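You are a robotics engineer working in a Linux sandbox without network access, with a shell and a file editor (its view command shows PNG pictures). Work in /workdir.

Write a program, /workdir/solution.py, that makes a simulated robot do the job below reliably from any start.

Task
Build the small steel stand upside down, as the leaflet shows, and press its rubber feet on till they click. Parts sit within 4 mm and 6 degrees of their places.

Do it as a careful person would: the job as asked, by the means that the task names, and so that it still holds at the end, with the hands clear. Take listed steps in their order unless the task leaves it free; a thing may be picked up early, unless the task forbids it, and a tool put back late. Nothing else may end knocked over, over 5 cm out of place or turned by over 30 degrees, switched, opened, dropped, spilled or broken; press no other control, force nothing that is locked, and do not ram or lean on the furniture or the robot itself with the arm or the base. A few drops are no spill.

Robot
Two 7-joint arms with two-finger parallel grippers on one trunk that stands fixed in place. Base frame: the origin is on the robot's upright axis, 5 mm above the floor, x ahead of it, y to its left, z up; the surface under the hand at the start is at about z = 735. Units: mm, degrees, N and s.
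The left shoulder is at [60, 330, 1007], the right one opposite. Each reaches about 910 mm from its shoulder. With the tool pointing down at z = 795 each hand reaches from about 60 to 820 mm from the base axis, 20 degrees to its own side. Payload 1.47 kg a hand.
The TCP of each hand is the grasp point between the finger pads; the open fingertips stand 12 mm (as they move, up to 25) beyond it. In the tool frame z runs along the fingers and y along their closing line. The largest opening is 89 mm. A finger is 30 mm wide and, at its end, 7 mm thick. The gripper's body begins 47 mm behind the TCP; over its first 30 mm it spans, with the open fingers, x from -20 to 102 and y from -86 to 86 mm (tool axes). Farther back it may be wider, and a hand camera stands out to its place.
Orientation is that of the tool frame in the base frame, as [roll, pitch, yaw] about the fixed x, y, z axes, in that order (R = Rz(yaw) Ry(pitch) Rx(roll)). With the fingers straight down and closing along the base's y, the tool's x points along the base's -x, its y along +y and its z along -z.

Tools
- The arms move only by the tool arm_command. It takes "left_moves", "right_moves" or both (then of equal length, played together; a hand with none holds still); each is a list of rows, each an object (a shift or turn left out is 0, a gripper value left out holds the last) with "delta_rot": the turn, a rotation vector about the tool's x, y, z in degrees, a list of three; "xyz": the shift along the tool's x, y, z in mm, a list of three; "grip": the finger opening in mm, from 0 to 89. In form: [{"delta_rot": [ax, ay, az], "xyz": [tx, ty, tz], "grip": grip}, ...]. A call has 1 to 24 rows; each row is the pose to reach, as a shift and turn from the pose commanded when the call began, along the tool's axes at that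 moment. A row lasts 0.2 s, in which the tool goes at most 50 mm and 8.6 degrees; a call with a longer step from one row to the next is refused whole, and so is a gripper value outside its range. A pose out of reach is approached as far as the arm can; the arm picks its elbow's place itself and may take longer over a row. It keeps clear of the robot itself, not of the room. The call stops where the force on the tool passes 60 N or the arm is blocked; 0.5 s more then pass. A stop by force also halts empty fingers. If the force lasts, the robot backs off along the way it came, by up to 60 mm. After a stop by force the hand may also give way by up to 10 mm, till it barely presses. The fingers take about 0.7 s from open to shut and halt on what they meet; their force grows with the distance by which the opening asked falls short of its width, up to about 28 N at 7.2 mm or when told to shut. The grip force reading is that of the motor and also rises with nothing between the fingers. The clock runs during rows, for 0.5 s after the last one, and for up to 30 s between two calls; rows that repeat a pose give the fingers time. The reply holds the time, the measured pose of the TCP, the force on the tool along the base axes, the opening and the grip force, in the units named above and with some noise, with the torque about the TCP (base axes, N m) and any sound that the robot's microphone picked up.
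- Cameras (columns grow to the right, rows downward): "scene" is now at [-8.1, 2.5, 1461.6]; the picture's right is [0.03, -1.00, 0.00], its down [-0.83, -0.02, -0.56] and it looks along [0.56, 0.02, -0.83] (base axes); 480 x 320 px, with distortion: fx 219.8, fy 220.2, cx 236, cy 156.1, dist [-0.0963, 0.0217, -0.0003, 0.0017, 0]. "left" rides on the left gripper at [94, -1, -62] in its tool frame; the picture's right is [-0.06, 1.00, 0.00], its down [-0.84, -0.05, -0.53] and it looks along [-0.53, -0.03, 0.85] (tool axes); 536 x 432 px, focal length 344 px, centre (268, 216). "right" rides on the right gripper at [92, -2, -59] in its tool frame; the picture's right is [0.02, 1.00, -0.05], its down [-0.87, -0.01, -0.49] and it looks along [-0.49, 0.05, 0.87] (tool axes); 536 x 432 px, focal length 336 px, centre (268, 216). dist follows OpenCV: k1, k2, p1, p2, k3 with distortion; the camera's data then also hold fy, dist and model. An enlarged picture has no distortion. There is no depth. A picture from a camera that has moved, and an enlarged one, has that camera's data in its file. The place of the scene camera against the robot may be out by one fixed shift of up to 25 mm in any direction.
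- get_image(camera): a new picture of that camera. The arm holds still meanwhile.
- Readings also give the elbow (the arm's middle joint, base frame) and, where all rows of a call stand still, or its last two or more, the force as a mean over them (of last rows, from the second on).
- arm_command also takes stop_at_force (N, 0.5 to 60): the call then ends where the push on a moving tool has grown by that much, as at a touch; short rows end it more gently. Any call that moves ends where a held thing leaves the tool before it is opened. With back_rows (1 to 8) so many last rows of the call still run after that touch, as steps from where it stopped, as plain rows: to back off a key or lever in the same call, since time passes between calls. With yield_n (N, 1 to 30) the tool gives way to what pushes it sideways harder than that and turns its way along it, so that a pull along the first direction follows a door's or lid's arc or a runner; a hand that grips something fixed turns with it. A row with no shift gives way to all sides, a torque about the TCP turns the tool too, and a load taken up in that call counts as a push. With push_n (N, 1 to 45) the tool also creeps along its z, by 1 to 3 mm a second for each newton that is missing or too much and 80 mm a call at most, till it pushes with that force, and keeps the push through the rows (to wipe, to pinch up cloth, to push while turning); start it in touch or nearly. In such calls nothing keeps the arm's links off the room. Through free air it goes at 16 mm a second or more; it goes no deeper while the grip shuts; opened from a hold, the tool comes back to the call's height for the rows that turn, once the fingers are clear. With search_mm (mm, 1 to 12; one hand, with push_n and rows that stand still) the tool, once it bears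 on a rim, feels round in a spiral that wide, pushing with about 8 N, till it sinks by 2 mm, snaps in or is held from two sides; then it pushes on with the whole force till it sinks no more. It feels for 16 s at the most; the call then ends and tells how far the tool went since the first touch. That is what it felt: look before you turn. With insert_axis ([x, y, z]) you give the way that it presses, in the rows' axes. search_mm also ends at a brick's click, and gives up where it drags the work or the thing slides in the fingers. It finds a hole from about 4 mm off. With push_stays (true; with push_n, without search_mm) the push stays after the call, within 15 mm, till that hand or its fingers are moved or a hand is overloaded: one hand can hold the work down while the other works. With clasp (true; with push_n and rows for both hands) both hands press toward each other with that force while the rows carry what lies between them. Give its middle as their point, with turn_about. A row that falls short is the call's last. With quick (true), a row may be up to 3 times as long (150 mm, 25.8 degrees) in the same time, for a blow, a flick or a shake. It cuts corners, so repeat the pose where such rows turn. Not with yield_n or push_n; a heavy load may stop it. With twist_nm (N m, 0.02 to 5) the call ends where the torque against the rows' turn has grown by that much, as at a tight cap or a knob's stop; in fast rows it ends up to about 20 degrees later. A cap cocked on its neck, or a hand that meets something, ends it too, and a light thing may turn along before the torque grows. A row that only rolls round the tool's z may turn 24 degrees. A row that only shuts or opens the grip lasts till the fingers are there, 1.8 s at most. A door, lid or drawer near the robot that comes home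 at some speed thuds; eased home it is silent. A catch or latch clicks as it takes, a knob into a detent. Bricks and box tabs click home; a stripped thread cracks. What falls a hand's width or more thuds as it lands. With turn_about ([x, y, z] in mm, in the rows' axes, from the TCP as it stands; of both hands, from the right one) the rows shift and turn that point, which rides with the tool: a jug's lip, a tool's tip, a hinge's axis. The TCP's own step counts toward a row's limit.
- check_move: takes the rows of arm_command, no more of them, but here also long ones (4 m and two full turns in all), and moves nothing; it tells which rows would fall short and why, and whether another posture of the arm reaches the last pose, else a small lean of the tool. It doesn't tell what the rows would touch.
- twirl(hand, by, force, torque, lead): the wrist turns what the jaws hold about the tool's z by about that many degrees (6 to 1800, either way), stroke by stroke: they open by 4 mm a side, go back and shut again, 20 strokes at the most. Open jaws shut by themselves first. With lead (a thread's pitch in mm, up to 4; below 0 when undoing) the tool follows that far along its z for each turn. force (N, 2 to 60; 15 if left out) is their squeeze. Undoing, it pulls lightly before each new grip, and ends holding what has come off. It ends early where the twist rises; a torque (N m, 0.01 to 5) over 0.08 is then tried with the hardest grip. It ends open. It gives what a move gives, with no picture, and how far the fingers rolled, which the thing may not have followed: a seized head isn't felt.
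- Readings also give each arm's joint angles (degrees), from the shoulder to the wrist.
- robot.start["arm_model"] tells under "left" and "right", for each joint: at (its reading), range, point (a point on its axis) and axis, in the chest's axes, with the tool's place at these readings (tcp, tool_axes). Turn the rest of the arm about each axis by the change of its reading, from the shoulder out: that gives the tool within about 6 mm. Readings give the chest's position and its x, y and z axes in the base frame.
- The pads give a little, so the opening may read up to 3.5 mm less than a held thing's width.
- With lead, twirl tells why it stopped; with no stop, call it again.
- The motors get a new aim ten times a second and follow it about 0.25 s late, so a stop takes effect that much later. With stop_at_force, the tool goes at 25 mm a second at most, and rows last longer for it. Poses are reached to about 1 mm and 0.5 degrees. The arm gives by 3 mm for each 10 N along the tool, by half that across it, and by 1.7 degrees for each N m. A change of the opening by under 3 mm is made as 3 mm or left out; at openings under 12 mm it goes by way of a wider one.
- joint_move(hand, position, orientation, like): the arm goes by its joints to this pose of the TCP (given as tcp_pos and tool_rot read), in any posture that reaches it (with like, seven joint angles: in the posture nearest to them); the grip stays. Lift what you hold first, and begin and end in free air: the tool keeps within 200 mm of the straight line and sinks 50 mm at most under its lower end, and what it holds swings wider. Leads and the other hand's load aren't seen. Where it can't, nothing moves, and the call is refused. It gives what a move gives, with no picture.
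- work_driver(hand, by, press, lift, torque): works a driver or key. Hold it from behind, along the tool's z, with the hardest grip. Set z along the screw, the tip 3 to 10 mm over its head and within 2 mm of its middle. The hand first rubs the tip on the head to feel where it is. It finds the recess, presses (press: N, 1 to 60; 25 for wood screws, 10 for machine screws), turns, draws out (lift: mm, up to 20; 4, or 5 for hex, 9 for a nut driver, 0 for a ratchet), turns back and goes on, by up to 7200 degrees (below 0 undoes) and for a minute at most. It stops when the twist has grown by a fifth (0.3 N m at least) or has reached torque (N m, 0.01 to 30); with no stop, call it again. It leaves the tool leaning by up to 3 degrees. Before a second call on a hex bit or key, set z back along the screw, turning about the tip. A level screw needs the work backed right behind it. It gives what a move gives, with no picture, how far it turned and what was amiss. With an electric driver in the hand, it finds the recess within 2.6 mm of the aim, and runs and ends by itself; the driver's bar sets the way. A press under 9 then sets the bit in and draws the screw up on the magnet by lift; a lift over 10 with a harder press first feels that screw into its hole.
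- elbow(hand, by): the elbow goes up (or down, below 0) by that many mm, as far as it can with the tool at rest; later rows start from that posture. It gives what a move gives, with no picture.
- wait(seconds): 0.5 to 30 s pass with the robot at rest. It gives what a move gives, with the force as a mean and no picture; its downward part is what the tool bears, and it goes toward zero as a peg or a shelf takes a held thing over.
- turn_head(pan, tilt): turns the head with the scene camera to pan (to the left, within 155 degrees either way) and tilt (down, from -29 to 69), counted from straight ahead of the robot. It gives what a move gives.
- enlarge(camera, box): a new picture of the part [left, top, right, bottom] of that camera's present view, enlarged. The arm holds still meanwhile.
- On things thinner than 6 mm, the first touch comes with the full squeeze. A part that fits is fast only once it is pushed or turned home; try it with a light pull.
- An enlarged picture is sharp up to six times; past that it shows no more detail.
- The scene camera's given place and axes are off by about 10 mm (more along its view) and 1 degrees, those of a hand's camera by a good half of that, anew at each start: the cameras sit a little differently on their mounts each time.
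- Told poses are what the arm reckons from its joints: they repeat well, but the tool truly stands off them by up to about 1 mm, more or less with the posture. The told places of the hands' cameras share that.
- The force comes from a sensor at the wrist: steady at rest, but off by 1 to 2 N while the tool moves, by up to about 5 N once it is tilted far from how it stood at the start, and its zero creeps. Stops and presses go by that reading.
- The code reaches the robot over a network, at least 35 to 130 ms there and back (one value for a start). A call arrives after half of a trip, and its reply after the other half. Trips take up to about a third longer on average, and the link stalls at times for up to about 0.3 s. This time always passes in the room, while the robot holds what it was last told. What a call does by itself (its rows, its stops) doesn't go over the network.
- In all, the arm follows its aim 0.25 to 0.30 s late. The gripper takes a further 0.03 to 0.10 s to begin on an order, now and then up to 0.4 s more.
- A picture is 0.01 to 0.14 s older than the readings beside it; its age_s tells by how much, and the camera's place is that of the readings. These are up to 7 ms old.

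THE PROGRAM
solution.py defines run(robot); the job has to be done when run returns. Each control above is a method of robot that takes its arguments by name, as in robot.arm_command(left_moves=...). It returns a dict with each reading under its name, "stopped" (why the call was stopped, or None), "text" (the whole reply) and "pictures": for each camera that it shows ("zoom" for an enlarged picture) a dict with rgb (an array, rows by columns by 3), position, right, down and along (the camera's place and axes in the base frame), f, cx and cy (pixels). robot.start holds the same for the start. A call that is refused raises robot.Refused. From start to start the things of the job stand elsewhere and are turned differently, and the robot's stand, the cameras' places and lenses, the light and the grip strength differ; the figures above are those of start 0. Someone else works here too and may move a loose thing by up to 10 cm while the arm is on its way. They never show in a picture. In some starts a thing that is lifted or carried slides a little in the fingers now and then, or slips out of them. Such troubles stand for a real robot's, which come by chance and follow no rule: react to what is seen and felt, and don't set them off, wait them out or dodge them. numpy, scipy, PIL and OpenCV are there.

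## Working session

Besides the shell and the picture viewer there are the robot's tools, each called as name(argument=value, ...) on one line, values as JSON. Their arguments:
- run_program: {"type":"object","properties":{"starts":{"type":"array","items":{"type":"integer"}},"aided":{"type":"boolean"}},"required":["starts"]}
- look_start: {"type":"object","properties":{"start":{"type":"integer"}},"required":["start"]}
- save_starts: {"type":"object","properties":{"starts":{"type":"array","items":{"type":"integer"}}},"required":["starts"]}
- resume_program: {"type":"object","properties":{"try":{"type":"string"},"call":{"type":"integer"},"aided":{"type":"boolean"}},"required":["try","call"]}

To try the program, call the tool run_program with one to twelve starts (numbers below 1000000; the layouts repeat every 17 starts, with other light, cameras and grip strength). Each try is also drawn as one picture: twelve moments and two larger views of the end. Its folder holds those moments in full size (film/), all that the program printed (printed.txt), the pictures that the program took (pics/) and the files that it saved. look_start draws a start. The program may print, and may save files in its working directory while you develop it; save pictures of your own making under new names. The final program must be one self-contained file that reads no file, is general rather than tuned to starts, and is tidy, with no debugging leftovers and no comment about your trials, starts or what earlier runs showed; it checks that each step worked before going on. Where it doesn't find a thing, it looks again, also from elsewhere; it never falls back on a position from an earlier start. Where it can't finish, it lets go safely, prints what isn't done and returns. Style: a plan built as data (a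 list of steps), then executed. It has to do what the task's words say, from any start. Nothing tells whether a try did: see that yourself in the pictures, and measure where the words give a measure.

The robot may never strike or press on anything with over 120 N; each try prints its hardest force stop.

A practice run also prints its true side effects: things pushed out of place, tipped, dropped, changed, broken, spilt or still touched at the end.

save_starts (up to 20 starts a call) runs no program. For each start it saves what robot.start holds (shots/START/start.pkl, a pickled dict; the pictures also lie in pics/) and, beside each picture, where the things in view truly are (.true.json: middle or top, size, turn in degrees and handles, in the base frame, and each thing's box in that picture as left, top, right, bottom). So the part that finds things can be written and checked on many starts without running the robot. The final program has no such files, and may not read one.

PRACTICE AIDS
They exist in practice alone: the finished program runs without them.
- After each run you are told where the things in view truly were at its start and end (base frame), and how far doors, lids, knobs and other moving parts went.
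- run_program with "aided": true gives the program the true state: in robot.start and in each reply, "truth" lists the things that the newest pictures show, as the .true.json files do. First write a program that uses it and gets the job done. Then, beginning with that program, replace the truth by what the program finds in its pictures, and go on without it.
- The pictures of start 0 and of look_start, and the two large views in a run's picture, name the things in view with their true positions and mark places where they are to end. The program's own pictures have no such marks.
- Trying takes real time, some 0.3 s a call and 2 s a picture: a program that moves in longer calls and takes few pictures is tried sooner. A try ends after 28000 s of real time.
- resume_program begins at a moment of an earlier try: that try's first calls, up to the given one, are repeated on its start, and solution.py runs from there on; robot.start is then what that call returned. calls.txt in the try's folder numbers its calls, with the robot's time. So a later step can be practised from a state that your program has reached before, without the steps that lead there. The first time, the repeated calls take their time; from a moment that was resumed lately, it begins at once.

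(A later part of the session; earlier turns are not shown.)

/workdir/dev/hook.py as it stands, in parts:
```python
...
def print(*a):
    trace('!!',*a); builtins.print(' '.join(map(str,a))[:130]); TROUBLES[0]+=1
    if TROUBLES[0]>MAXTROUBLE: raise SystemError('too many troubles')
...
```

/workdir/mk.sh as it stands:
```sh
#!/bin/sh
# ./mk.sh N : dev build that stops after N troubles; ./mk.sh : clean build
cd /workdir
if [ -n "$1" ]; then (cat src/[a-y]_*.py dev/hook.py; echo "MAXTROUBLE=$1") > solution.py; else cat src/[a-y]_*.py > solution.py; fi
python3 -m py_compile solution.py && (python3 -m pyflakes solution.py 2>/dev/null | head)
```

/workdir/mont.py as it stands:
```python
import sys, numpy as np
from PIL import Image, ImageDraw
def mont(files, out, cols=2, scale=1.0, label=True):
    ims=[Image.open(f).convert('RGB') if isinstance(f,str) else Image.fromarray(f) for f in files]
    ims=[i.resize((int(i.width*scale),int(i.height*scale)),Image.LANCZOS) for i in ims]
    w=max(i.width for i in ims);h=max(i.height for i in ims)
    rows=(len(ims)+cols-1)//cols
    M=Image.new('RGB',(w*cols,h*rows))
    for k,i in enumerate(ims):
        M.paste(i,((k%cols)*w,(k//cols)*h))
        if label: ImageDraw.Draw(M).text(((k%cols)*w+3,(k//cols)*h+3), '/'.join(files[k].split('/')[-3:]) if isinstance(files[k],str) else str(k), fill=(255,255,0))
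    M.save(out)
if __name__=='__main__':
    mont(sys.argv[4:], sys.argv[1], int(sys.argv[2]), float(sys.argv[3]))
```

run_program(starts=[153,160,161,162,163,164,165,166])

```text
start 153: the program ran to its end; ended at 1769 s after 1090 calls; force stops 0; side effects: none; picture: runs/041_start153/film.png
truly, at the start (base frame, mm): stand leg middle [476.0, 253.0, 827.0], turned 97.0 degrees; square sleeve middle [620.0, 58.0, 766.0], turned 97.0 degrees; stand leg middle [544.0, -341.0, 827.0], turned 97.0 degrees; square sleeve middle [636.0, -199.0, 766.0], turned -162.0 degrees; stand leg middle [620.0, -332.0, 827.0], turned 97.0 degrees; square sleeve middle [361.0, -294.0, 766.0], turned 81.0 degrees; stand leg middle [551.0, 261.0, 827.0], turned 97.0 degrees; square sleeve middle [267.0, 248.0, 766.0], turned -166.0 degrees; long rail middle [429.0, 120.0, 753.0], turned 14.0 degrees; long rail middle [441.0, 178.0, 753.0], turned -165.0 degrees; short rail middle [504.0, -247.0, 753.0], turned 32.0 degrees; short rail middle [301.0, -140.0, 753.0], turned -84.0 degrees; rubber foot middle [431.0, 309.0, 756.0], turned 108.0 degrees; rubber foot middle [335.0, -396.0, 756.0], turned 90.0 degrees; rubber foot middle [599.0, -381.0, 756.0], turned -70.0 degrees; rubber foot middle [367.0, 278.0, 756.0], turned -152.0 degrees
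truly, at the end (base frame, mm): stand leg middle [373.0, 48.0, 830.0], turned 7.0 degrees; square sleeve middle [528.0, 65.0, 877.0], turned 96.0 degrees; stand leg middle [397.0, -163.0, 830.0], turned 97.0 degrees; square sleeve middle [552.0, -146.0, 877.0], turned 96.0 degrees; stand leg middle [552.0, -146.0, 830.0], turned 96.0 degrees; square sleeve middle [398.0, -162.0, 877.0], turned -173.0 degrees; stand leg middle [528.0, 65.0, 830.0], turned 97.0 degrees; square sleeve middle [374.0, 48.0, 877.0], turned 97.0 degrees; long rail middle [386.0, -57.0, 858.0], turned 97.0 degrees; long rail middle [540.0, -40.0, 858.0], turned 96.0 degrees; short rail middle [474.0, -155.0, 861.0], turned 6.0 degrees; short rail middle [450.0, 56.0, 861.0], turned 6.0 degrees; rubber foot middle [528.0, 65.0, 907.0], turned 7.0 degrees; rubber foot middle [397.0, -163.0, 907.0], turned -173.0 degrees; rubber foot middle [552.0, -146.0, 907.0], turned 6.0 degrees; rubber foot middle [373.0, 48.0, 907.0], turned 97.0 degrees
fit leg 2: the leg slipped out of the fingers
fit leg 2: the leg slipped out of the fingers
fit leg 2: the leg slipped out of the fingers
fit sleeve 1: the sleeve slipped out of the fingers
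fit foot 1: the foot was no longer there
fit foot 2: the foot slipped out of the fingers
The stand is built and its feet are pressed on.

start 160: the program ran to its end; ended at 1657 s after 972 calls; force stops 0; side effects: none; picture: runs/041_start160/film.png
truly, at the start (base frame, mm): stand leg middle [451.0, 253.0, 835.0], turned 90.0 degrees; square sleeve middle [281.0, 187.0, 775.0], turned -158.0 degrees; stand leg middle [455.0, -334.0, 835.0], turned 90.0 degrees; square sleeve middle [624.0, -307.0, 757.0], turned 170.0 degrees; stand leg middle [530.0, -333.0, 835.0], turned 4.0 degrees; square sleeve middle [300.0, -253.0, 775.0], turned 178.0 degrees; stand leg middle [524.0, 225.0, 835.0], turned 78.0 degrees; square sleeve middle [375.0, 405.0, 764.0], turned -102.0 degrees; long rail middle [430.0, 138.0, 762.0], turned 172.0 degrees; long rail middle [232.0, 182.0, 762.0], turned -88.0 degrees; short rail middle [593.0, -396.0, 762.0], turned -1.0 degrees; short rail middle [609.0, -252.0, 760.0], turned -176.0 degrees; rubber foot middle [492.0, 338.0, 765.0], turned -26.0 degrees; rubber foot middle [260.0, -64.0, 765.0], turned 38.0 degrees; rubber foot middle [405.0, -437.0, 765.0], turned 58.0 degrees; rubber foot middle [423.0, 380.0, 758.0], turned -71.0 degrees
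truly, at the end (base frame, mm): stand leg middle [329.0, 64.0, 838.0], turned 1.0 degrees; square sleeve middle [330.0, 64.0, 884.0], turned 91.0 degrees; stand leg middle [331.0, -145.0, 838.0], turned 91.0 degrees; square sleeve middle [332.0, -145.0, 884.0], turned 91.0 degrees; stand leg middle [484.0, -144.0, 838.0], turned 1.0 degrees; square sleeve middle [484.0, -144.0, 884.0], turned -89.0 degrees; square sleeve middle [482.0, 65.0, 884.0], turned -179.0 degrees; long rail middle [482.0, -39.0, 866.0], turned 91.0 degrees; long rail middle [330.0, -41.0, 866.0], turned -89.0 degrees; short rail middle [409.0, -144.0, 868.0], turned 1.0 degrees; short rail middle [405.0, 64.0, 868.0], turned -179.0 degrees; rubber foot middle [482.0, 65.0, 913.0], turned -90.0 degrees; rubber foot middle [331.0, -145.0, 913.0], turned -179.0 degrees; rubber foot middle [484.0, -144.0, 913.0], turned 1.0 degrees; rubber foot middle [329.0, 64.0, 913.0], turned -90.0 degrees; paint tin middle [653.0, 576.0, 824.0], turned 154.0 degrees
The stand is built and its feet are pressed on.

start 161: the program ran to its end; ended at 1693 s after 1016 calls; force stops 0; side effects: none; picture: runs/041_start161/film.png
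truly, at the start (base frame, mm): stand leg middle [548.0, 275.0, 828.0], turned 90.0 degrees; square sleeve middle [676.0, 68.0, 766.0], turned -139.0 degrees; stand leg middle [547.0, -327.0, 828.0], turned 90.0 degrees; square sleeve middle [589.0, -397.0, 766.0], turned -163.0 degrees; stand leg middle [623.0, -327.0, 828.0], turned 90.0 degrees; square sleeve middle [355.0, -281.0, 766.0], turned 28.0 degrees; stand leg middle [625.0, 275.0, 828.0], turned -92.0 degrees; square sleeve middle [506.0, 323.0, 766.0], turned 135.0 degrees; long rail middle [361.0, -77.0, 753.0], turned -89.0 degrees; long rail middle [511.0, 191.0, 753.0], turned 180.0 degrees; short rail middle [392.0, -454.0, 752.0], turned 62.0 degrees; short rail middle [498.0, -284.0, 753.0], turned -152.0 degrees; rubber foot middle [354.0, 348.0, 756.0], turned -105.0 degrees; rubber foot middle [692.0, -356.0, 752.0], turned 146.0 degrees; rubber foot middle [616.0, -173.0, 756.0], turned -12.0 degrees; rubber foot middle [571.0, 407.0, 749.0], turned -172.0 degrees
truly, at the end (base frame, mm): stand leg middle [422.0, 81.0, 831.0], turned 0.0 degrees; square sleeve middle [578.0, 81.0, 878.0], turned -89.0 degrees; square sleeve middle [579.0, -133.0, 878.0], turned -90.0 degrees; stand leg middle [578.0, 81.0, 831.0], turned -180.0 degrees; square sleeve middle [422.0, 81.0, 878.0], turned 91.0 degrees; long rail middle [421.0, -26.0, 859.0], turned -90.0 degrees; long rail middle [578.0, -26.0, 859.0], turned 90.0 degrees; short rail middle [500.0, -133.0, 862.0], turned 0.0 degrees; short rail middle [499.0, 81.0, 862.0], turned -180.0 degrees; rubber foot middle [422.0, 81.0, 908.0], turned -179.0 degrees; rubber foot middle [578.0, -133.0, 908.0], turned -90.0 degrees; rubber foot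 middle [421.0, -133.0, 908.0], turned 0.0 degrees; rubber foot middle [578.0, 81.0, 908.0], turned 0.0 degrees
fit foot 2: the foot slipped out of the fingers
The stand is built and its feet are pressed on.

start 162: the program ran to its end; ended at 2089 s after 1202 calls; force stops 0; side effects: none; picture: runs/041_start162/film.png
truly, at the start (base frame, mm): stand leg middle [667.0, 253.0, 839.0], turned 86.0 degrees; square sleeve middle [602.0, 409.0, 768.0], turned -74.0 degrees; stand leg middle [629.0, -338.0, 839.0], turned 86.0 degrees; square sleeve middle [719.0, -395.0, 779.0], turned 130.0 degrees; stand leg middle [704.0, -342.0, 839.0], turned 86.0 degrees; square sleeve middle [611.0, -420.0, 779.0], turned 137.0 degrees; stand leg middle [742.0, 248.0, 839.0], turned 86.0 degrees; square sleeve middle [723.0, 330.0, 779.0], turned -92.0 degrees; long rail middle [612.0, 134.0, 766.0], turned 176.0 degrees; long rail middle [627.0, 198.0, 766.0], turned -179.0 degrees; short rail middle [473.0, -483.0, 762.0], turned -89.0 degrees; short rail middle [735.0, -73.0, 766.0], turned -88.0 degrees; rubber foot middle [579.0, 290.0, 769.0], turned -161.0 degrees; rubber foot middle [422.0, -52.0, 769.0], turned 36.0 degrees; rubber foot middle [414.0, -238.0, 769.0], turned -128.0 degrees; rubber foot middle [674.0, 327.0, 769.0], turned 138.0 degrees
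truly, at the end (base frame, mm): stand leg middle [685.0, 60.0, 842.0], turned 87.0 degrees; square sleeve middle [685.0, 60.0, 889.0], turned 177.0 degrees; long rail middle [524.0, -35.0, 870.0], turned 86.0 degrees; long rail middle [679.0, -45.0, 870.0], turned -94.0 degrees; short rail middle [593.0, -145.0, 873.0], turned 177.0 degrees; short rail middle [608.0, 65.0, 873.0], turned 176.0 degrees; rubber foot middle [531.0, 70.0, 918.0], turned 176.0 degrees; rubber foot middle [517.0, -140.0, 918.0], turned -94.0 degrees; rubber foot middle [671.0, -150.0, 918.0], turned 177.0 degrees; rubber foot middle [685.0, 60.0, 918.0], turned 87.0 degrees
make room for the stand: the short rail slipped out of the fingers
fit long rail 1: the long rail was no longer there
fit short rail 2: the short rail slipped out of the fingers
fit short rail 2: the short rail slipped out of the fingers
fit sleeve 4: the sleeve slipped out of the fingers
The stand is built and its feet are pressed on.

start 163: the program ran to its end; ended at 1477 s after 864 calls; force stops 0; side effects: none; picture: runs/041_start163/film.png
truly, at the start (base frame, mm): stand leg middle [582.0, 287.0, 828.0], turned 94.0 degrees; square sleeve middle [622.0, 330.0, 763.0], turned 49.0 degrees; stand leg middle [627.0, -341.0, 828.0], turned 4.0 degrees; square sleeve middle [484.0, -200.0, 763.0], turned 131.0 degrees; stand leg middle [707.0, -335.0, 828.0], turned 94.0 degrees; square sleeve middle [393.0, -231.0, 763.0], turned 35.0 degrees; stand leg middle [662.0, 293.0, 828.0], turned 94.0 degrees; square sleeve middle [712.0, 291.0, 763.0], turned 43.0 degrees; long rail middle [715.0, -25.0, 750.0], turned -72.0 degrees; long rail middle [545.0, 199.0, 750.0], turned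 177.0 degrees; short rail middle [685.0, -424.0, 750.0], turned -154.0 degrees; short rail middle [748.0, -180.0, 750.0], turned -173.0 degrees; rubber foot middle [510.0, 319.0, 753.0], turned 47.0 degrees; rubber foot middle [408.0, -312.0, 753.0], turned -64.0 degrees; rubber foot middle [545.0, -250.0, 753.0], turned -130.0 degrees; rubber foot middle [586.0, 369.0, 753.0], turned 101.0 degrees
truly, at the end (base frame, mm): stand leg middle [465.0, 75.0, 831.0], turned 4.0 degrees; square sleeve middle [482.0, -147.0, 880.0], turned -176.0 degrees; square sleeve middle [629.0, 87.0, 880.0], turned 4.0 degrees; long rail middle [473.0, -37.0, 861.0], turned -86.0 degrees; long rail middle [637.0, -24.0, 861.0], turned -86.0 degrees; short rail middle [564.0, -142.0, 864.0], turned -176.0 degrees; short rail middle [547.0, 81.0, 864.0], turned -176.0 degrees; rubber foot middle [465.0, 75.0, 912.0], turned 4.0 degrees; rubber foot middle [482.0, -148.0, 912.0], turned -86.0 degrees; rubber foot middle [645.0, -136.0, 912.0], turned -86.0 degrees; rubber foot middle [629.0, 87.0, 912.0], turned 5.0 degrees
fit sleeve 3: the sleeve was no longer there
The stand is built and its feet are pressed on.

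start 164: the program ran to its end; ended at 1518 s after 915 calls; force stops 0; side effects: none; picture: runs/041_start164/film.png
truly, at the start (base frame, mm): stand leg middle [545.0, 217.0, 824.0], turned 88.0 degrees; square sleeve middle [382.0, 288.0, 762.0], turned 166.0 degrees; stand leg middle [519.0, -389.0, 824.0], turned 88.0 degrees; square sleeve middle [655.0, -294.0, 762.0], turned 33.0 degrees; stand leg middle [596.0, -393.0, 824.0], turned 2.0 degrees; square sleeve middle [597.0, -231.0, 762.0], turned 72.0 degrees; stand leg middle [622.0, 213.0, 824.0], turned 88.0 degrees; square sleeve middle [327.0, 144.0, 762.0], turned -68.0 degrees; long rail middle [506.0, 100.0, 749.0], turned -178.0 degrees; long rail middle [500.0, 170.0, 749.0], turned 176.0 degrees; short rail middle [637.0, -462.0, 749.0], turned -7.0 degrees; short rail middle [464.0, -329.0, 749.0], turned 167.0 degrees; rubber foot middle [492.0, 285.0, 752.0], turned -92.0 degrees; rubber foot middle [303.0, -510.0, 746.0], turned -44.0 degrees; rubber foot middle [455.0, -522.0, 740.0], turned 85.0 degrees; rubber foot middle [376.0, 351.0, 740.0], turned 173.0 degrees
truly, at the end (base frame, mm): stand leg middle [410.0, 27.0, 827.0], turned -2.0 degrees; square sleeve middle [568.0, 20.0, 874.0], turned -92.0 degrees; stand leg middle [401.0, -189.0, 827.0], turned 87.0 degrees; square sleeve middle [558.0, -196.0, 874.0], turned 88.0 degrees; stand leg middle [558.0, -196.0, 827.0], turned -2.0 degrees; square sleeve middle [402.0, -188.0, 874.0], turned 177.0 degrees; square sleeve middle [411.0, 27.0, 874.0], turned 178.0 degrees; long rail middle [562.0, -88.0, 856.0], turned -92.0 degrees; long rail middle [405.0, -81.0, 856.0], turned 87.0 degrees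; short rail middle [479.0, -193.0, 858.0], turned -3.0 degrees; short rail middle [489.0, 23.0, 858.0], turned 178.0 degrees; rubber foot middle [568.0, 20.0, 905.0], turned 178.0 degrees; rubber foot middle [401.0, -189.0, 905.0], turned -3.0 degrees; rubber foot middle [558.0, -196.0, 905.0], turned 87.0 degrees; rubber foot middle [410.0, 27.0, 905.0], turned -3.0 degrees
make room for the stand: the sleeve slipped out of the fingers
The stand is built and its feet are pressed on.

start 165: the program ran to its end; ended at 1479 s after 858 calls; force stops 0; side effects: none; picture: runs/041_start165/film.png
truly, at the start (base frame, mm): stand leg middle [575.0, 271.0, 830.0], turned 93.0 degrees; square sleeve middle [357.0, 305.0, 769.0], turned -177.0 degrees; stand leg middle [604.0, -328.0, 830.0], turned 93.0 degrees; square sleeve middle [389.0, -296.0, 769.0], turned -138.0 degrees; stand leg middle [680.0, -325.0, 830.0], turned 93.0 degrees; square sleeve middle [725.0, -261.0, 769.0], turned 94.0 degrees; stand leg middle [623.0, 278.0, 830.0], turned -79.0 degrees; square sleeve middle [387.0, 362.0, 769.0], turned -135.0 degrees; long rail middle [545.0, 145.0, 756.0], turned -173.0 degrees; long rail middle [542.0, 209.0, 756.0], turned 180.0 degrees; short rail middle [613.0, -216.0, 756.0], turned 7.0 degrees; short rail middle [597.0, -469.0, 751.0], turned -161.0 degrees; rubber foot middle [483.0, 305.0, 759.0], turned 100.0 degrees; rubber foot middle [488.0, -336.0, 759.0], turned -151.0 degrees; rubber foot middle [470.0, -225.0, 759.0], turned 8.0 degrees; rubber foot middle [615.0, 340.0, 759.0], turned -82.0 degrees
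truly, at the end (base frame, mm): stand leg middle [459.0, 72.0, 833.0], turned 3.0 degrees; square sleeve middle [459.0, 72.0, 880.0], turned -177.0 degrees; stand leg middle [469.0, -141.0, 833.0], turned 93.0 degrees; square sleeve middle [469.0, -141.0, 880.0], turned -177.0 degrees; square sleeve middle [625.0, -134.0, 880.0], turned 3.0 degrees; square sleeve middle [614.0, 79.0, 880.0], turned 3.0 degrees; long rail middle [464.0, -35.0, 861.0], turned 93.0 degrees; long rail middle [619.0, -27.0, 861.0], turned -87.0 degrees; short rail middle [536.0, 75.0, 864.0], turned 3.0 degrees; short rail middle [547.0, -138.0, 864.0], turned -177.0 degrees; rubber foot middle [459.0, 72.0, 910.0], turned 3.0 degrees; rubber foot middle [625.0, -134.0, 910.0], turned -87.0 degrees; rubber foot middle [469.0, -141.0, 910.0], turned 93.0 degrees; rubber foot middle [614.0, 79.0, 910.0], turned -177.0 degrees; oil can middle [474.0, 576.0, 830.0], turned -136.0 degrees
The stand is built and its feet are pressed on.

start 166: the program ran to its end; ended at 1574 s after 931 calls; force stops 0; side effects: none; picture: runs/041_start166/film.png
truly, at the start (base frame, mm): stand leg middle [528.0, 229.0, 826.0], turned 89.0 degrees; square sleeve middle [656.0, 29.0, 763.0], turned -176.0 degrees; stand leg middle [513.0, -389.0, 826.0], turned 89.0 degrees; square sleeve middle [421.0, -439.0, 763.0], turned 54.0 degrees; stand leg middle [591.0, -391.0, 826.0], turned 89.0 degrees; square sleeve middle [504.0, -519.0, 751.0], turned -111.0 degrees; stand leg middle [606.0, 227.0, 826.0], turned 89.0 degrees; square sleeve middle [652.0, 274.0, 763.0], turned 33.0 degrees; long rail middle [472.0, 114.0, 749.0], turned 176.0 degrees; long rail middle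 [480.0, 170.0, 749.0], turned -2.0 degrees; short rail middle [452.0, -253.0, 749.0], turned 174.0 degrees; short rail middle [472.0, -317.0, 749.0], turned 170.0 degrees; rubber foot middle [329.0, 67.0, 752.0], turned -162.0 degrees; rubber foot middle [644.0, -191.0, 752.0], turned -166.0 degrees; rubber foot middle [303.0, -334.0, 752.0], turned -97.0 degrees; rubber foot middle [422.0, 356.0, 748.0], turned -131.0 degrees
truly, at the end (base frame, mm): stand leg middle [394.0, 33.0, 829.0], turned -1.0 degrees; square sleeve middle [555.0, 29.0, 877.0], turned 179.0 degrees; stand leg middle [388.0, -187.0, 829.0], turned 88.0 degrees; square sleeve middle [389.0, -187.0, 877.0], turned 178.0 degrees; square sleeve middle [549.0, -191.0, 877.0], turned -91.0 degrees; stand leg middle [555.0, 29.0, 829.0], turned -1.0 degrees; long rail middle [390.0, -77.0, 858.0], turned -91.0 degrees; long rail middle [551.0, -80.0, 858.0], turned 88.0 degrees; short rail middle [474.0, 31.0, 861.0], turned 179.0 degrees; short rail middle [468.0, -189.0, 861.0], turned 179.0 degrees; rubber foot middle [394.0, 33.0, 909.0], turned 89.0 degrees; rubber foot middle [549.0, -190.0, 909.0], turned -91.0 degrees; rubber foot middle [388.0, -187.0, 909.0], turned -2.0 degrees; rubber foot middle [555.0, 29.0, 909.0], turned -2.0 degrees
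fit short rail 2: the short rail was no longer there
The stand is built and its feet are pressed on.
```

```bash
cd /workdir; ls shots | wc -l; ls runs/041_start160/film; python3 - <<'E'
import json,glob
d=sorted(glob.glob('/workdir/shots/*'))[0]
for f in glob.glob(d+'/pics/*scene*.true.json')+glob.glob(d+'/*scene*.true.json'):
    t=json.load(open(f)); 
    for e in (t if isinstance(t,list) else t.get('things',t)):
        if 'leaf' in str(e): print(e)
E
```

```text
25
00_0s.png
01_35s.png
02_82s.png
03_120s.png
04_260s.png
05_390s.png
06_601s.png
07_825s.png
08_1017s.png
09_1192s.png
10_1474s.png
11_1657s.png
```

```bash
cd /workdir; python3 - <<'E'
import glob,numpy as np,cv2
from PIL import Image
from mont import mont
ims=[]
ds=sorted(glob.glob('runs/038_*'))+sorted(glob.glob('runs/041_start16*'))+sorted(glob.glob('runs/037_*'))[:7]
for d in ds:
    a=np.array(Image.open(sorted(glob.glob(d+'/film/*.png'))[-1]).convert('RGB'))
    s=np.array(Image.open(d+'/pics/000_scene.png').convert('RGB'))
    ims.append(cv2.resize(s[40:150,150:350],None,fx=1.6,fy=1.6,interpolation=cv2.INTER_CUBIC))
print(a.shape)
mont(ims,'/tmp/m.png',4)
E
```

```text
(400, 640, 3)
```

View /tmp/m.png

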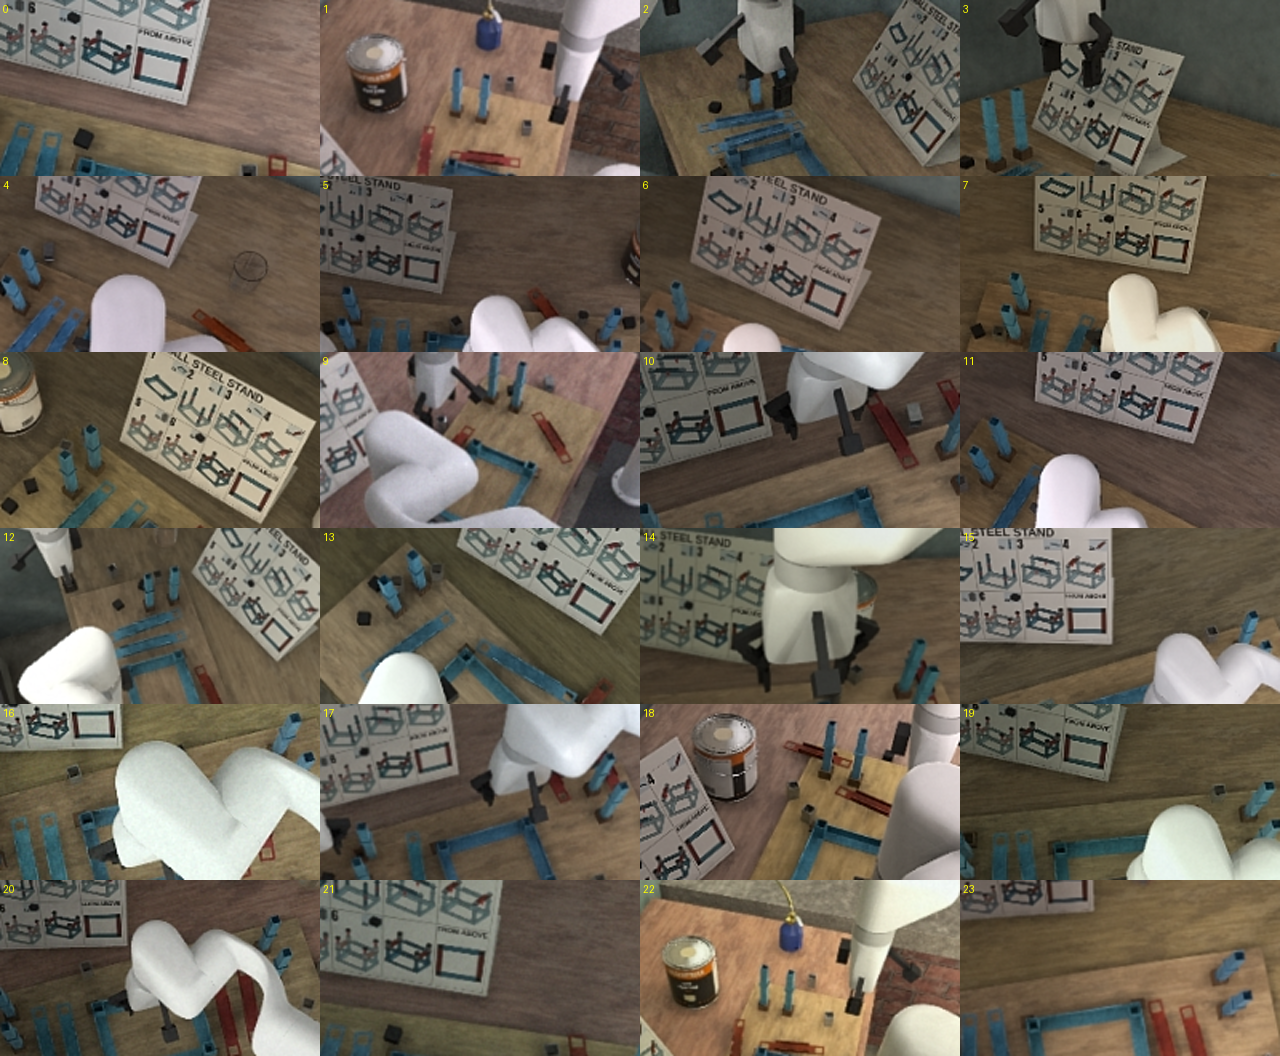

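```bash
cd /workdir; ./mk.sh; rm -rf dev/src_v9; cp -r src dev/src_v9; wc -l solution.py; grep -n -E "open\(|pickle|trace|truth|MAXTROUBLE|import " solution.py; head -14 solution.py
```

```text
1875 solution.py
7:import contextlib
8:import copy
9:import functools
10:import itertools
11:import operator
12:from collections import namedtuple
14:import cv2
15:import numpy as np
16:from scipy.optimize import linear_sum_assignment
17:from scipy.spatial.transform import Rotation
"""Builds the small steel stand upside down and presses its rubber feet on.

Every part is a known set of boxes. Its pose is found by laying the edges of those boxes on
the edges in the hand cameras' pictures, and every grasp is checked against the same boxes.
Poses are 4 x 4 matrices in the base frame; units are mm, degrees and N.
"""
import contextlib
import copy
import functools
import itertools
import operator
from collections import namedtuple

import cv2
```

run_program(starts=[167,168,169,170,171,172,173,174,175,176])

```text
start 167: the program ran to its end; ended at 1516 s after 894 calls; force stops 0; side effects: none; picture: runs/042_start167/film.png
truly, at the start (base frame, mm): stand leg middle [650.0, 242.0, 838.0], turned 85.0 degrees; square sleeve middle [748.0, 296.0, 773.0], turned -125.0 degrees; stand leg middle [592.0, -383.0, 838.0], turned -94.0 degrees; square sleeve middle [376.0, -328.0, 773.0], turned 154.0 degrees; stand leg middle [671.0, -391.0, 838.0], turned 85.0 degrees; square sleeve middle [696.0, -240.0, 773.0], turned 10.0 degrees; stand leg middle [729.0, 234.0, 838.0], turned 85.0 degrees; square sleeve middle [407.0, 176.0, 773.0], turned 116.0 degrees; long rail middle [600.0, 110.0, 760.0], turned -180.0 degrees; long rail middle [611.0,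 178.0, 760.0], turned -7.0 degrees; short rail middle [650.0, -298.0, 760.0], turned -176.0 degrees; short rail middle [422.0, -102.0, 760.0], turned 86.0 degrees; rubber foot middle [722.0, 54.0, 763.0], turned -15.0 degrees; rubber foot middle [404.0, -431.0, 763.0], turned 178.0 degrees; rubber foot middle [579.0, -481.0, 763.0], turned 134.0 degrees; rubber foot middle [561.0, 236.0, 763.0], turned -147.0 degrees
truly, at the end (base frame, mm): stand leg middle [500.0, 52.0, 841.0], turned -5.0 degrees; square sleeve middle [663.0, 36.0, 890.0], turned -96.0 degrees; stand leg middle [479.0, -170.0, 841.0], turned -95.0 degrees; square sleeve middle [480.0, -170.0, 890.0], turned 175.0 degrees; square sleeve middle [642.0, -185.0, 890.0], turned -5.0 degrees; stand leg middle [663.0, 37.0, 841.0], turned 84.0 degrees; square sleeve middle [501.0, 52.0, 890.0], turned -5.0 degrees; long rail middle [490.0, -59.0, 870.0], turned 85.0 degrees; long rail middle [653.0, -74.0, 870.0], turned 84.0 degrees; short rail middle [582.0, 45.0, 873.0], turned 175.0 degrees; short rail middle [560.0, -178.0, 873.0], turned -5.0 degrees; rubber foot middle [500.0, 52.0, 921.0], turned -6.0 degrees; rubber foot middle [480.0, -170.0, 921.0], turned 174.0 degrees; rubber foot middle [642.0, -185.0, 921.0], turned 84.0 degrees; rubber foot middle [663.0, 37.0, 921.0], turned -95.0 degrees; oil can middle [589.0, 526.0, 834.0], turned 2.0 degrees
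The stand is built and its feet are pressed on.

start 168: the program ran to its end; ended at 1564 s after 943 calls; force stops 0; side effects: none; picture: runs/042_start168/film.png
truly, at the start (base frame, mm): stand leg middle [620.0, 281.0, 831.0], turned 90.0 degrees; square sleeve middle [681.0, 421.0, 753.0], turned -175.0 degrees; stand leg middle [623.0, -303.0, 831.0], turned 90.0 degrees; square sleeve middle [582.0, -451.0, 760.0], turned -80.0 degrees; stand leg middle [698.0, -303.0, 831.0], turned 89.0 degrees; square sleeve middle [500.0, -295.0, 771.0], turned -73.0 degrees; stand leg middle [694.0, 281.0, 831.0], turned 90.0 degrees; square sleeve middle [453.0, 72.0, 771.0], turned 179.0 degrees; long rail middle [585.0, 150.0, 759.0], turned -178.0 degrees; long rail middle [582.0, 230.0, 759.0], turned 173.0 degrees; short rail middle [579.0, -175.0, 759.0], turned -170.0 degrees; short rail middle [732.0, -145.0, 759.0], turned -77.0 degrees; rubber foot middle [734.0, 75.0, 762.0], turned 116.0 degrees; rubber foot middle [394.0, -150.0, 759.0], turned 61.0 degrees; rubber foot middle [434.0, -112.0, 762.0], turned 84.0 degrees; rubber foot middle [398.0, 252.0, 762.0], turned 152.0 degrees
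truly, at the end (base frame, mm): stand leg middle [498.0, 92.0, 834.0], turned 0.0 degrees; square sleeve middle [651.0, 93.0, 880.0], turned -179.0 degrees; square sleeve middle [653.0, -115.0, 880.0], turned 91.0 degrees; square sleeve middle [501.0, -115.0, 880.0], turned 0.0 degrees; stand leg middle [651.0, 93.0, 834.0], turned 91.0 degrees; square sleeve middle [499.0, 92.0, 880.0], turned 91.0 degrees; long rail middle [651.0, -10.0, 862.0], turned 91.0 degrees; long rail middle [499.0, -13.0, 862.0], turned 90.0 degrees; short rail middle [577.0, -115.0, 865.0], turned -179.0 degrees; short rail middle [575.0, 92.0, 865.0], turned -179.0 degrees; rubber foot middle [651.0, 93.0, 909.0], turned -90.0 degrees; rubber foot middle [500.0, -116.0, 909.0], turned 90.0 degrees; rubber foot middle [652.0, -115.0, 909.0], turned -180.0 degrees; rubber foot middle [498.0, 92.0, 909.0], turned 90.0 degrees
The stand is built and its feet are pressed on.

start 169: the program ran to its end; ended at 1535 s after 895 calls; force stops 0; side effects: none; picture: runs/042_start169/film.png
truly, at the start (base frame, mm): stand leg middle [587.0, 230.0, 829.0], turned 84.0 degrees; square sleeve middle [598.0, 335.0, 766.0], turned -49.0 degrees; stand leg middle [526.0, -377.0, 829.0], turned 84.0 degrees; square sleeve middle [343.0, -302.0, 766.0], turned 174.0 degrees; stand leg middle [603.0, -385.0, 829.0], turned 84.0 degrees; square sleeve middle [399.0, -426.0, 766.0], turned -151.0 degrees; stand leg middle [664.0, 223.0, 829.0], turned 84.0 degrees; square sleeve middle [696.0, 265.0, 766.0], turned -29.0 degrees; long rail middle [533.0, 115.0, 753.0], turned 177.0 degrees; long rail middle [540.0, 189.0, 753.0], turned 168.0 degrees; short rail middle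 [495.0, -232.0, 753.0], turned 179.0 degrees; short rail middle [466.0, -296.0, 753.0], turned 179.0 degrees; rubber foot middle [488.0, 274.0, 756.0], turned -44.0 degrees; rubber foot middle [360.0, -221.0, 756.0], turned -114.0 degrees; rubber foot middle [398.0, -497.0, 745.0], turned 103.0 degrees; rubber foot middle [393.0, 22.0, 756.0], turned -79.0 degrees
truly, at the end (base frame, mm): stand leg middle [577.0, -184.0, 832.0], turned 85.0 degrees; square sleeve middle [577.0, -184.0, 880.0], turned -95.0 degrees; square sleeve middle [598.0, 31.0, 880.0], turned 174.0 degrees; long rail middle [587.0, -76.0, 861.0], turned -95.0 degrees; long rail middle [429.0, -61.0, 861.0], turned 84.0 degrees; short rail middle [518.0, 40.0, 864.0], turned 175.0 degrees; short rail middle [498.0, -176.0, 864.0], turned 175.0 degrees; rubber foot middle [597.0, 32.0, 910.0], turned -5.0 degrees; rubber foot middle [418.0, -169.0, 910.0], turned 175.0 degrees; rubber foot middle [577.0, -184.0, 910.0], turned -5.0 degrees; rubber foot middle [440.0, 47.0, 910.0], turned 174.0 degrees; oil can middle [618.0, -708.0, 828.0], turned -176.0 degrees
The stand is built and its feet are pressed on.

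start 170: the program ran to its end; ended at 1476 s after 901 calls; force stops 0; side effects: none; picture: runs/042_start170/film.png
truly, at the start (base frame, mm): stand leg middle [476.0, 253.0, 827.0], turned 97.0 degrees; square sleeve middle [620.0, 58.0, 766.0], turned 97.0 degrees; stand leg middle [544.0, -341.0, 827.0], turned 97.0 degrees; square sleeve middle [636.0, -199.0, 766.0], turned -162.0 degrees; stand leg middle [620.0, -332.0, 827.0], turned 97.0 degrees; square sleeve middle [361.0, -294.0, 766.0], turned 81.0 degrees; stand leg middle [551.0, 261.0, 827.0], turned 97.0 degrees; square sleeve middle [267.0, 248.0, 766.0], turned -166.0 degrees; long rail middle [429.0, 120.0, 753.0], turned 14.0 degrees; long rail middle [441.0, 178.0, 753.0], turned -165.0 degrees; short rail middle [504.0, -247.0, 753.0], turned 32.0 degrees; short rail middle [301.0, -140.0, 753.0], turned -84.0 degrees; rubber foot middle [431.0, 309.0, 756.0], turned 108.0 degrees; rubber foot middle [335.0, -396.0, 756.0], turned 90.0 degrees; rubber foot middle [599.0, -381.0, 756.0], turned -70.0 degrees; rubber foot middle [367.0, 278.0, 756.0], turned -152.0 degrees
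truly, at the end (base frame, mm): square sleeve middle [528.0, 65.0, 877.0], turned -173.0 degrees; square sleeve middle [553.0, -146.0, 877.0], turned -83.0 degrees; square sleeve middle [398.0, -164.0, 877.0], turned 96.0 degrees; square sleeve middle [373.0, 47.0, 877.0], turned 96.0 degrees; long rail middle [386.0, -58.0, 858.0], turned 97.0 degrees; long rail middle [540.0, -40.0, 858.0], turned 97.0 degrees; short rail middle [475.0, -155.0, 861.0], turned 6.0 degrees; short rail middle [451.0, 56.0, 861.0], turned 6.0 degrees; rubber foot middle [528.0, 65.0, 907.0], turned 7.0 degrees; rubber foot middle [398.0, -164.0, 907.0], turned -174.0 degrees; rubber foot middle [552.0, -146.0, 907.0], turned 6.0 degrees; rubber foot middle [373.0, 47.0, 907.0], turned 96.0 degrees
The stand is built and its feet are pressed on.

start 171: the program ran to its end; ended at 1616 s after 959 calls; force stops 0; side effects: none; picture: runs/042_start171/film.png
truly, at the start (base frame, mm): stand leg middle [484.0, 190.0, 839.0], turned 91.0 degrees; square sleeve middle [651.0, 208.0, 761.0], turned 29.0 degrees; stand leg middle [496.0, -369.0, 839.0], turned 89.0 degrees; square sleeve middle [453.0, -536.0, 768.0], turned 129.0 degrees; stand leg middle [571.0, -394.0, 839.0], turned 91.0 degrees; square sleeve middle [471.0, -473.0, 779.0], turned 147.0 degrees; stand leg middle [558.0, 192.0, 839.0], turned 91.0 degrees; square sleeve middle [264.0, 172.0, 779.0], turned 138.0 degrees; long rail middle [422.0, 67.0, 766.0], turned 178.0 degrees; long rail middle [430.0, 139.0, 766.0], turned -10.0 degrees; short rail middle [457.0, -266.0, 766.0], turned 0.0 degrees; short rail middle [647.0, -280.0, 762.0], turned 76.0 degrees; rubber foot middle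 [507.0, 261.0, 769.0], turned 75.0 degrees; rubber foot middle [617.0, -465.0, 769.0], turned -12.0 degrees; rubber foot middle [299.0, -292.0, 769.0], turned -104.0 degrees; rubber foot middle [314.0, 5.0, 769.0], turned 148.0 degrees
truly, at the end (base frame, mm): square sleeve middle [518.0, 2.0, 888.0], turned 91.0 degrees; stand leg middle [370.0, -209.0, 842.0], turned 91.0 degrees; square sleeve middle [370.0, -209.0, 888.0], turned -179.0 degrees; square sleeve middle [523.0, -206.0, 888.0], turned -179.0 degrees; stand leg middle [518.0, 2.0, 842.0], turned 91.0 degrees; square sleeve middle [366.0, -1.0, 888.0], turned 1.0 degrees; long rail middle [368.0, -104.0, 870.0], turned -89.0 degrees; long rail middle [521.0, -101.0, 870.0], turned 91.0 degrees; short rail middle [442.0, 1.0, 873.0], turned 1.0 degrees; short rail middle [447.0, -207.0, 873.0], turned -179.0 degrees; rubber foot middle [518.0, 2.0, 917.0], turned 1.0 degrees; rubber foot middle [522.0, -206.0, 917.0], turned -89.0 degrees; rubber foot middle [370.0, -209.0, 917.0], turned 1.0 degrees; rubber foot middle [365.0, -1.0, 917.0], turned -179.0 degrees; paint tin middle [578.0, 483.0, 828.0], turned 33.0 degrees; paint tin middle [660.0, -692.0, 828.0], turned 135.0 degrees
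fit foot 3: the foot was no longer there
The stand is built and its feet are pressed on.

start 172: the program ran to its end; ended at 1549 s after 949 calls; force stops 0; side effects: none; picture: runs/042_start172/film.png
truly, at the start (base frame, mm): stand leg middle [555.0, 227.0, 836.0], turned 178.0 degrees; square sleeve middle [619.0, -21.0, 774.0], turned -146.0 degrees; stand leg middle [526.0, -375.0, 836.0], turned 87.0 degrees; square sleeve middle [350.0, -261.0, 774.0], turned 19.0 degrees; stand leg middle [602.0, -379.0, 836.0], turned 87.0 degrees; square sleeve middle [647.0, -327.0, 774.0], turned 82.0 degrees; stand leg middle [632.0, 223.0, 836.0], turned 87.0 degrees; square sleeve middle [680.0, 240.0, 774.0], turned -155.0 degrees; long rail middle [511.0, 97.0, 761.0], turned -174.0 degrees; long rail middle [512.0, 175.0, 761.0], turned 177.0 degrees; short rail middle [649.0, -260.0, 761.0], turned 34.0 degrees; short rail middle [368.0, -332.0, 761.0], turned -154.0 degrees; rubber foot middle [602.0, 290.0, 764.0], turned 110.0 degrees; rubber foot middle [643.0, -446.0, 764.0], turned -170.0 degrees; rubber foot middle [296.0, -455.0, 764.0], turned -42.0 degrees; rubber foot middle [447.0, 257.0, 764.0], turned 87.0 degrees
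truly, at the end (base frame, mm): stand leg middle [420.0, 40.0, 838.0], turned 87.0 degrees; square sleeve middle [420.0, 40.0, 886.0], turned -93.0 degrees; stand leg middle [409.0, -174.0, 838.0], turned 87.0 degrees; square sleeve middle [409.0, -174.0, 886.0], turned 177.0 degrees; stand leg middle [566.0, -182.0, 838.0], turned 87.0 degrees; square sleeve middle [566.0, -182.0, 886.0], turned 87.0 degrees; stand leg middle [576.0, 32.0, 838.0], turned -3.0 degrees; square sleeve middle [577.0, 32.0, 886.0], turned 87.0 degrees; long rail middle [571.0, -75.0, 867.0], turned -93.0 degrees; long rail middle [415.0, -67.0, 867.0], turned 87.0 degrees; short rail middle [498.0, 36.0, 870.0], turned -3.0 degrees; short rail middle [487.0, -178.0, 870.0], turned 177.0 degrees; rubber foot middle [576.0, 32.0, 916.0], turned 88.0 degrees; rubber foot middle [566.0, -182.0, 916.0], turned -93.0 degrees; rubber foot middle [409.0, -174.0, 916.0], turned -3.0 degrees; rubber foot middle [420.0, 40.0, 916.0], turned -3.0 degrees
fit sleeve 3: the sleeve was no longer there
The stand is built and its feet are pressed on.

start 173: the program ran to its end; ended at 1679 s after 966 calls; force stops 0; side effects: none; picture: runs/042_start173/film.png
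truly, at the start (base frame, mm): stand leg middle [577.0, 265.0, 827.0], turned -173.0 degrees; square sleeve middle [480.0, 130.0, 766.0], turned -82.0 degrees; stand leg middle [615.0, -326.0, 827.0], turned 94.0 degrees; square sleeve middle [468.0, -216.0, 766.0], turned -122.0 degrees; stand leg middle [690.0, -321.0, 827.0], turned 94.0 degrees; square sleeve middle [411.0, -278.0, 766.0], turned 179.0 degrees; stand leg middle [652.0, 269.0, 827.0], turned 94.0 degrees; square sleeve middle [593.0, 351.0, 766.0], turned 56.0 degrees; long rail middle [684.0, 27.0, 753.0], turned -77.0 degrees; long rail middle [540.0, 190.0, 753.0], turned -173.0 degrees; short rail middle [747.0, -190.0, 749.0], turned -87.0 degrees; short rail middle [598.0, -195.0, 753.0], turned -6.0 degrees; rubber foot middle [371.0, 225.0, 756.0], turned 30.0 degrees; rubber foot middle [611.0, -458.0, 745.0], turned -13.0 degrees; rubber foot middle [656.0, -273.0, 756.0], turned -44.0 degrees; rubber foot middle [391.0, -25.0, 756.0], turned 47.0 degrees
truly, at the end (base frame, mm): stand leg middle [465.0, 66.0, 829.0], turned 94.0 degrees; square sleeve middle [466.0, 66.0, 876.0], turned 94.0 degrees; stand leg middle [480.0, -144.0, 829.0], turned 94.0 degrees; square sleeve middle [634.0, -133.0, 876.0], turned -86.0 degrees; square sleeve middle [480.0, -143.0, 876.0], turned -86.0 degrees; stand leg middle [619.0, 77.0, 829.0], turned 94.0 degrees; square sleeve middle [619.0, 77.0, 876.0], turned 94.0 degrees; long rail middle [626.0, -28.0, 858.0], turned -86.0 degrees; long rail middle [472.0, -39.0, 858.0], turned 94.0 degrees; short rail middle [542.0, 71.0, 860.0], turned -176.0 degrees; short rail middle [557.0, -138.0, 860.0], turned 4.0 degrees; rubber foot middle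 [619.0, 77.0, 906.0], turned 93.0 degrees; rubber foot middle [480.0, -144.0, 906.0], turned -86.0 degrees; rubber foot middle [633.0, -134.0, 906.0], turned 4.0 degrees; rubber foot middle [465.0, 66.0, 906.0], turned 93.0 degrees
The stand is built and its feet are pressed on.

start 174: the program ran to its end; ended at 1696 s after 1006 calls; force stops 0; side effects: none; picture: runs/042_start174/film.png
truly, at the start (base frame, mm): stand leg middle [542.0, 296.0, 828.0], turned 98.0 degrees; square sleeve middle [534.0, 335.0, 764.0], turned 7.0 degrees; stand leg middle [610.0, -328.0, 828.0], turned 96.0 degrees; square sleeve middle [398.0, -34.0, 764.0], turned -153.0 degrees; stand leg middle [689.0, -320.0, 828.0], turned 96.0 degrees; square sleeve middle [719.0, -122.0, 764.0], turned -10.0 degrees; stand leg middle [621.0, 304.0, 828.0], turned -88.0 degrees; square sleeve middle [379.0, 411.0, 752.0], turned 85.0 degrees; long rail middle [522.0, 157.0, 751.0], turned 175.0 degrees; long rail middle [507.0, 237.0, 751.0], turned -170.0 degrees; short rail middle [534.0, -189.0, 751.0], turned -176.0 degrees; short rail middle [554.0, -281.0, 751.0], turned -2.0 degrees; rubber foot middle [330.0, 239.0, 754.0], turned 110.0 degrees; rubber foot middle [696.0, -379.0, 754.0], turned -141.0 degrees; rubber foot middle [388.0, -127.0, 754.0], turned -142.0 degrees; rubber foot middle [529.0, 392.0, 754.0], turned 133.0 degrees
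truly, at the end (base frame, mm): stand leg middle [434.0, 81.0, 831.0], turned 6.0 degrees; square sleeve middle [596.0, 98.0, 880.0], turned 96.0 degrees; square sleeve middle [457.0, -141.0, 880.0], turned -174.0 degrees; square sleeve middle [620.0, -124.0, 880.0], turned 6.0 degrees; long rail middle [608.0, -13.0, 861.0], turned 96.0 degrees; long rail middle [446.0, -30.0, 861.0], turned 96.0 degrees; short rail middle [515.0, 90.0, 864.0], turned -174.0 degrees; short rail middle [540.0, -133.0, 864.0], turned 6.0 degrees; rubber foot middle [434.0, 81.0, 912.0], turned 6.0 degrees; rubber foot middle [620.0, -124.0, 912.0], turned -84.0 degrees; rubber foot middle [458.0, -141.0, 912.0], turned -174.0 degrees; rubber foot middle [596.0, 98.0, 912.0], turned 96.0 degrees; paint tin middle [664.0, -656.0, 811.0], turned 21.0 degrees
fit short rail 2: the short rail was no longer there
fit short rail 2: the short rail slipped out of the fingers
fit sleeve 1: the sleeve was not where it had been
fit sleeve 1: the sleeve was not where it had been
fit sleeve 3: the sleeve slipped out of the fingers
The stand is built and its feet are pressed on.

start 175: the program ran to its end; ended at 1742 s after 979 calls; force stops 0; side effects: none; picture: runs/042_start175/film.png
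truly, at the start (base frame, mm): stand leg middle [643.0, 202.0, 832.0], turned 84.0 degrees; square sleeve middle [771.0, 253.0, 768.0], turned 112.0 degrees; stand leg middle [573.0, -420.0, 832.0], turned 84.0 degrees; square sleeve middle [713.0, -411.0, 768.0], turned 110.0 degrees; stand leg middle [652.0, -429.0, 832.0], turned 88.0 degrees; square sleeve middle [411.0, -322.0, 768.0], turned 135.0 degrees; stand leg middle [722.0, 193.0, 832.0], turned 84.0 degrees; square sleeve middle [717.0, 272.0, 768.0], turned 16.0 degrees; long rail middle [582.0, 63.0, 755.0], turned 175.0 degrees; long rail middle [582.0, 153.0, 755.0], turned 174.0 degrees; short rail middle [557.0, -295.0, 755.0], turned 156.0 degrees; short rail middle [704.0, -178.0, 755.0], turned -99.0 degrees; rubber foot middle [598.0, 287.0, 758.0], turned -37.0 degrees; rubber foot middle [436.0, -488.0, 758.0], turned 17.0 degrees; rubber foot middle [417.0, -418.0, 758.0], turned -42.0 degrees; rubber foot middle [531.0, 296.0, 758.0], turned 88.0 degrees
truly, at the end (base frame, mm): stand leg middle [490.0, 16.0, 835.0], turned -6.0 degrees; square sleeve middle [653.0, -2.0, 884.0], turned 173.0 degrees; stand leg middle [466.0, -205.0, 835.0], turned 84.0 degrees; square sleeve middle [628.0, -224.0, 884.0], turned 174.0 degrees; stand leg middle [628.0, -224.0, 835.0], turned 84.0 degrees; square sleeve middle [466.0, -205.0, 884.0], turned -96.0 degrees; square sleeve middle [490.0, 16.0, 884.0], turned 83.0 degrees; long rail middle [640.0, -113.0, 865.0], turned -96.0 degrees; long rail middle [479.0, -94.0, 865.0], turned 84.0 degrees; short rail middle [571.0, 7.0, 868.0], turned 173.0 degrees; short rail middle [548.0, -214.0, 868.0], turned 173.0 degrees; rubber foot middle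 [652.0, -2.0, 916.0], turned -96.0 degrees; rubber foot middle [628.0, -224.0, 916.0], turned 84.0 degrees; rubber foot middle [466.0, -205.0, 916.0], turned -6.0 degrees; rubber foot middle [490.0, 16.0, 916.0], turned -6.0 degrees; tumbler middle [530.0, 516.0, 782.0], turned 94.0 degrees
fit foot 1: the foot was no longer there
The stand is built and its feet are pressed on.

start 176: the program ran to its end; ended at 1857 s after 1100 calls; force stops 0; side effects: none; picture: runs/042_start176/film.png
truly, at the start (base frame, mm): stand leg middle [457.0, 199.0, 842.0], turned 90.0 degrees; square sleeve middle [244.0, 190.0, 779.0], turned 143.0 degrees; stand leg middle [454.0, -417.0, 842.0], turned 90.0 degrees; square sleeve middle [402.0, -566.0, 760.0], turned 27.0 degrees; stand leg middle [532.0, -418.0, 842.0], turned 88.0 degrees; square sleeve middle [614.0, -260.0, 767.0], turned 34.0 degrees; stand leg middle [535.0, 199.0, 842.0], turned 89.0 degrees; square sleeve middle [500.0, 289.0, 779.0], turned -145.0 degrees; long rail middle [404.0, 66.0, 766.0], turned 172.0 degrees; long rail middle [414.0, 125.0, 766.0], turned 173.0 degrees; short rail middle [320.0, -368.0, 766.0], turned -41.0 degrees; short rail middle [542.0, -195.0, 766.0], turned -93.0 degrees; rubber foot middle [378.0, 338.0, 757.0], turned -117.0 degrees; rubber foot middle [258.0, -97.0, 769.0], turned -4.0 degrees; rubber foot middle [491.0, -474.0, 769.0], turned 122.0 degrees; rubber foot middle [298.0, 269.0, 769.0], turned -21.0 degrees
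truly, at the end (base frame, mm): square sleeve middle [327.0, 1.0, 894.0], turned -1.0 degrees; stand leg middle [326.0, -218.0, 845.0], turned 90.0 degrees; square sleeve middle [486.0, -218.0, 894.0], turned 90.0 degrees; stand leg middle [487.0, 0.0, 845.0], turned 0.0 degrees; square sleeve middle [488.0, 0.0, 894.0], turned 180.0 degrees; long rail middle [326.0, -108.0, 875.0], turned -90.0 degrees; long rail middle [487.0, -109.0, 875.0], turned -90.0 degrees; short rail middle [406.0, -219.0, 878.0], turned 0.0 degrees; short rail middle [408.0, 1.0, 878.0], turned 180.0 degrees; rubber foot middle [487.0, 0.0, 925.0], turned -90.0 degrees; rubber foot middle [326.0, -218.0, 925.0], turned -179.0 degrees; rubber foot middle [486.0, -218.0, 925.0], turned 90.0 degrees; rubber foot middle [327.0, 1.0, 925.0], turned 0.0 degrees
fit sleeve 1: the sleeve slipped out of the fingers
fit foot 4: the foot slipped out of the fingers
The stand is built and its feet are pressed on.
```

```bash
cd /workdir; cmp solution.py runs/042_start176/solution.py && echo same file; python3 -m pyflakes solution.py; python3 - <<'E'
import glob
from mont import mont
fs=[]
for s in (169,174,176):
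    d=f'runs/042_start{s}'
    z=sorted(glob.glob(d+'/pics/*.png'),key=lambda f:int(f.split('/')[-1].split('_')[0]))
    film=sorted(glob.glob(d+'/film/*.png'))
    fs+=film[-2:]
mont(fs,'/tmp/m.png',2,1.1)
E
```

```text
same file
python3.13: No module named pyflakes
```

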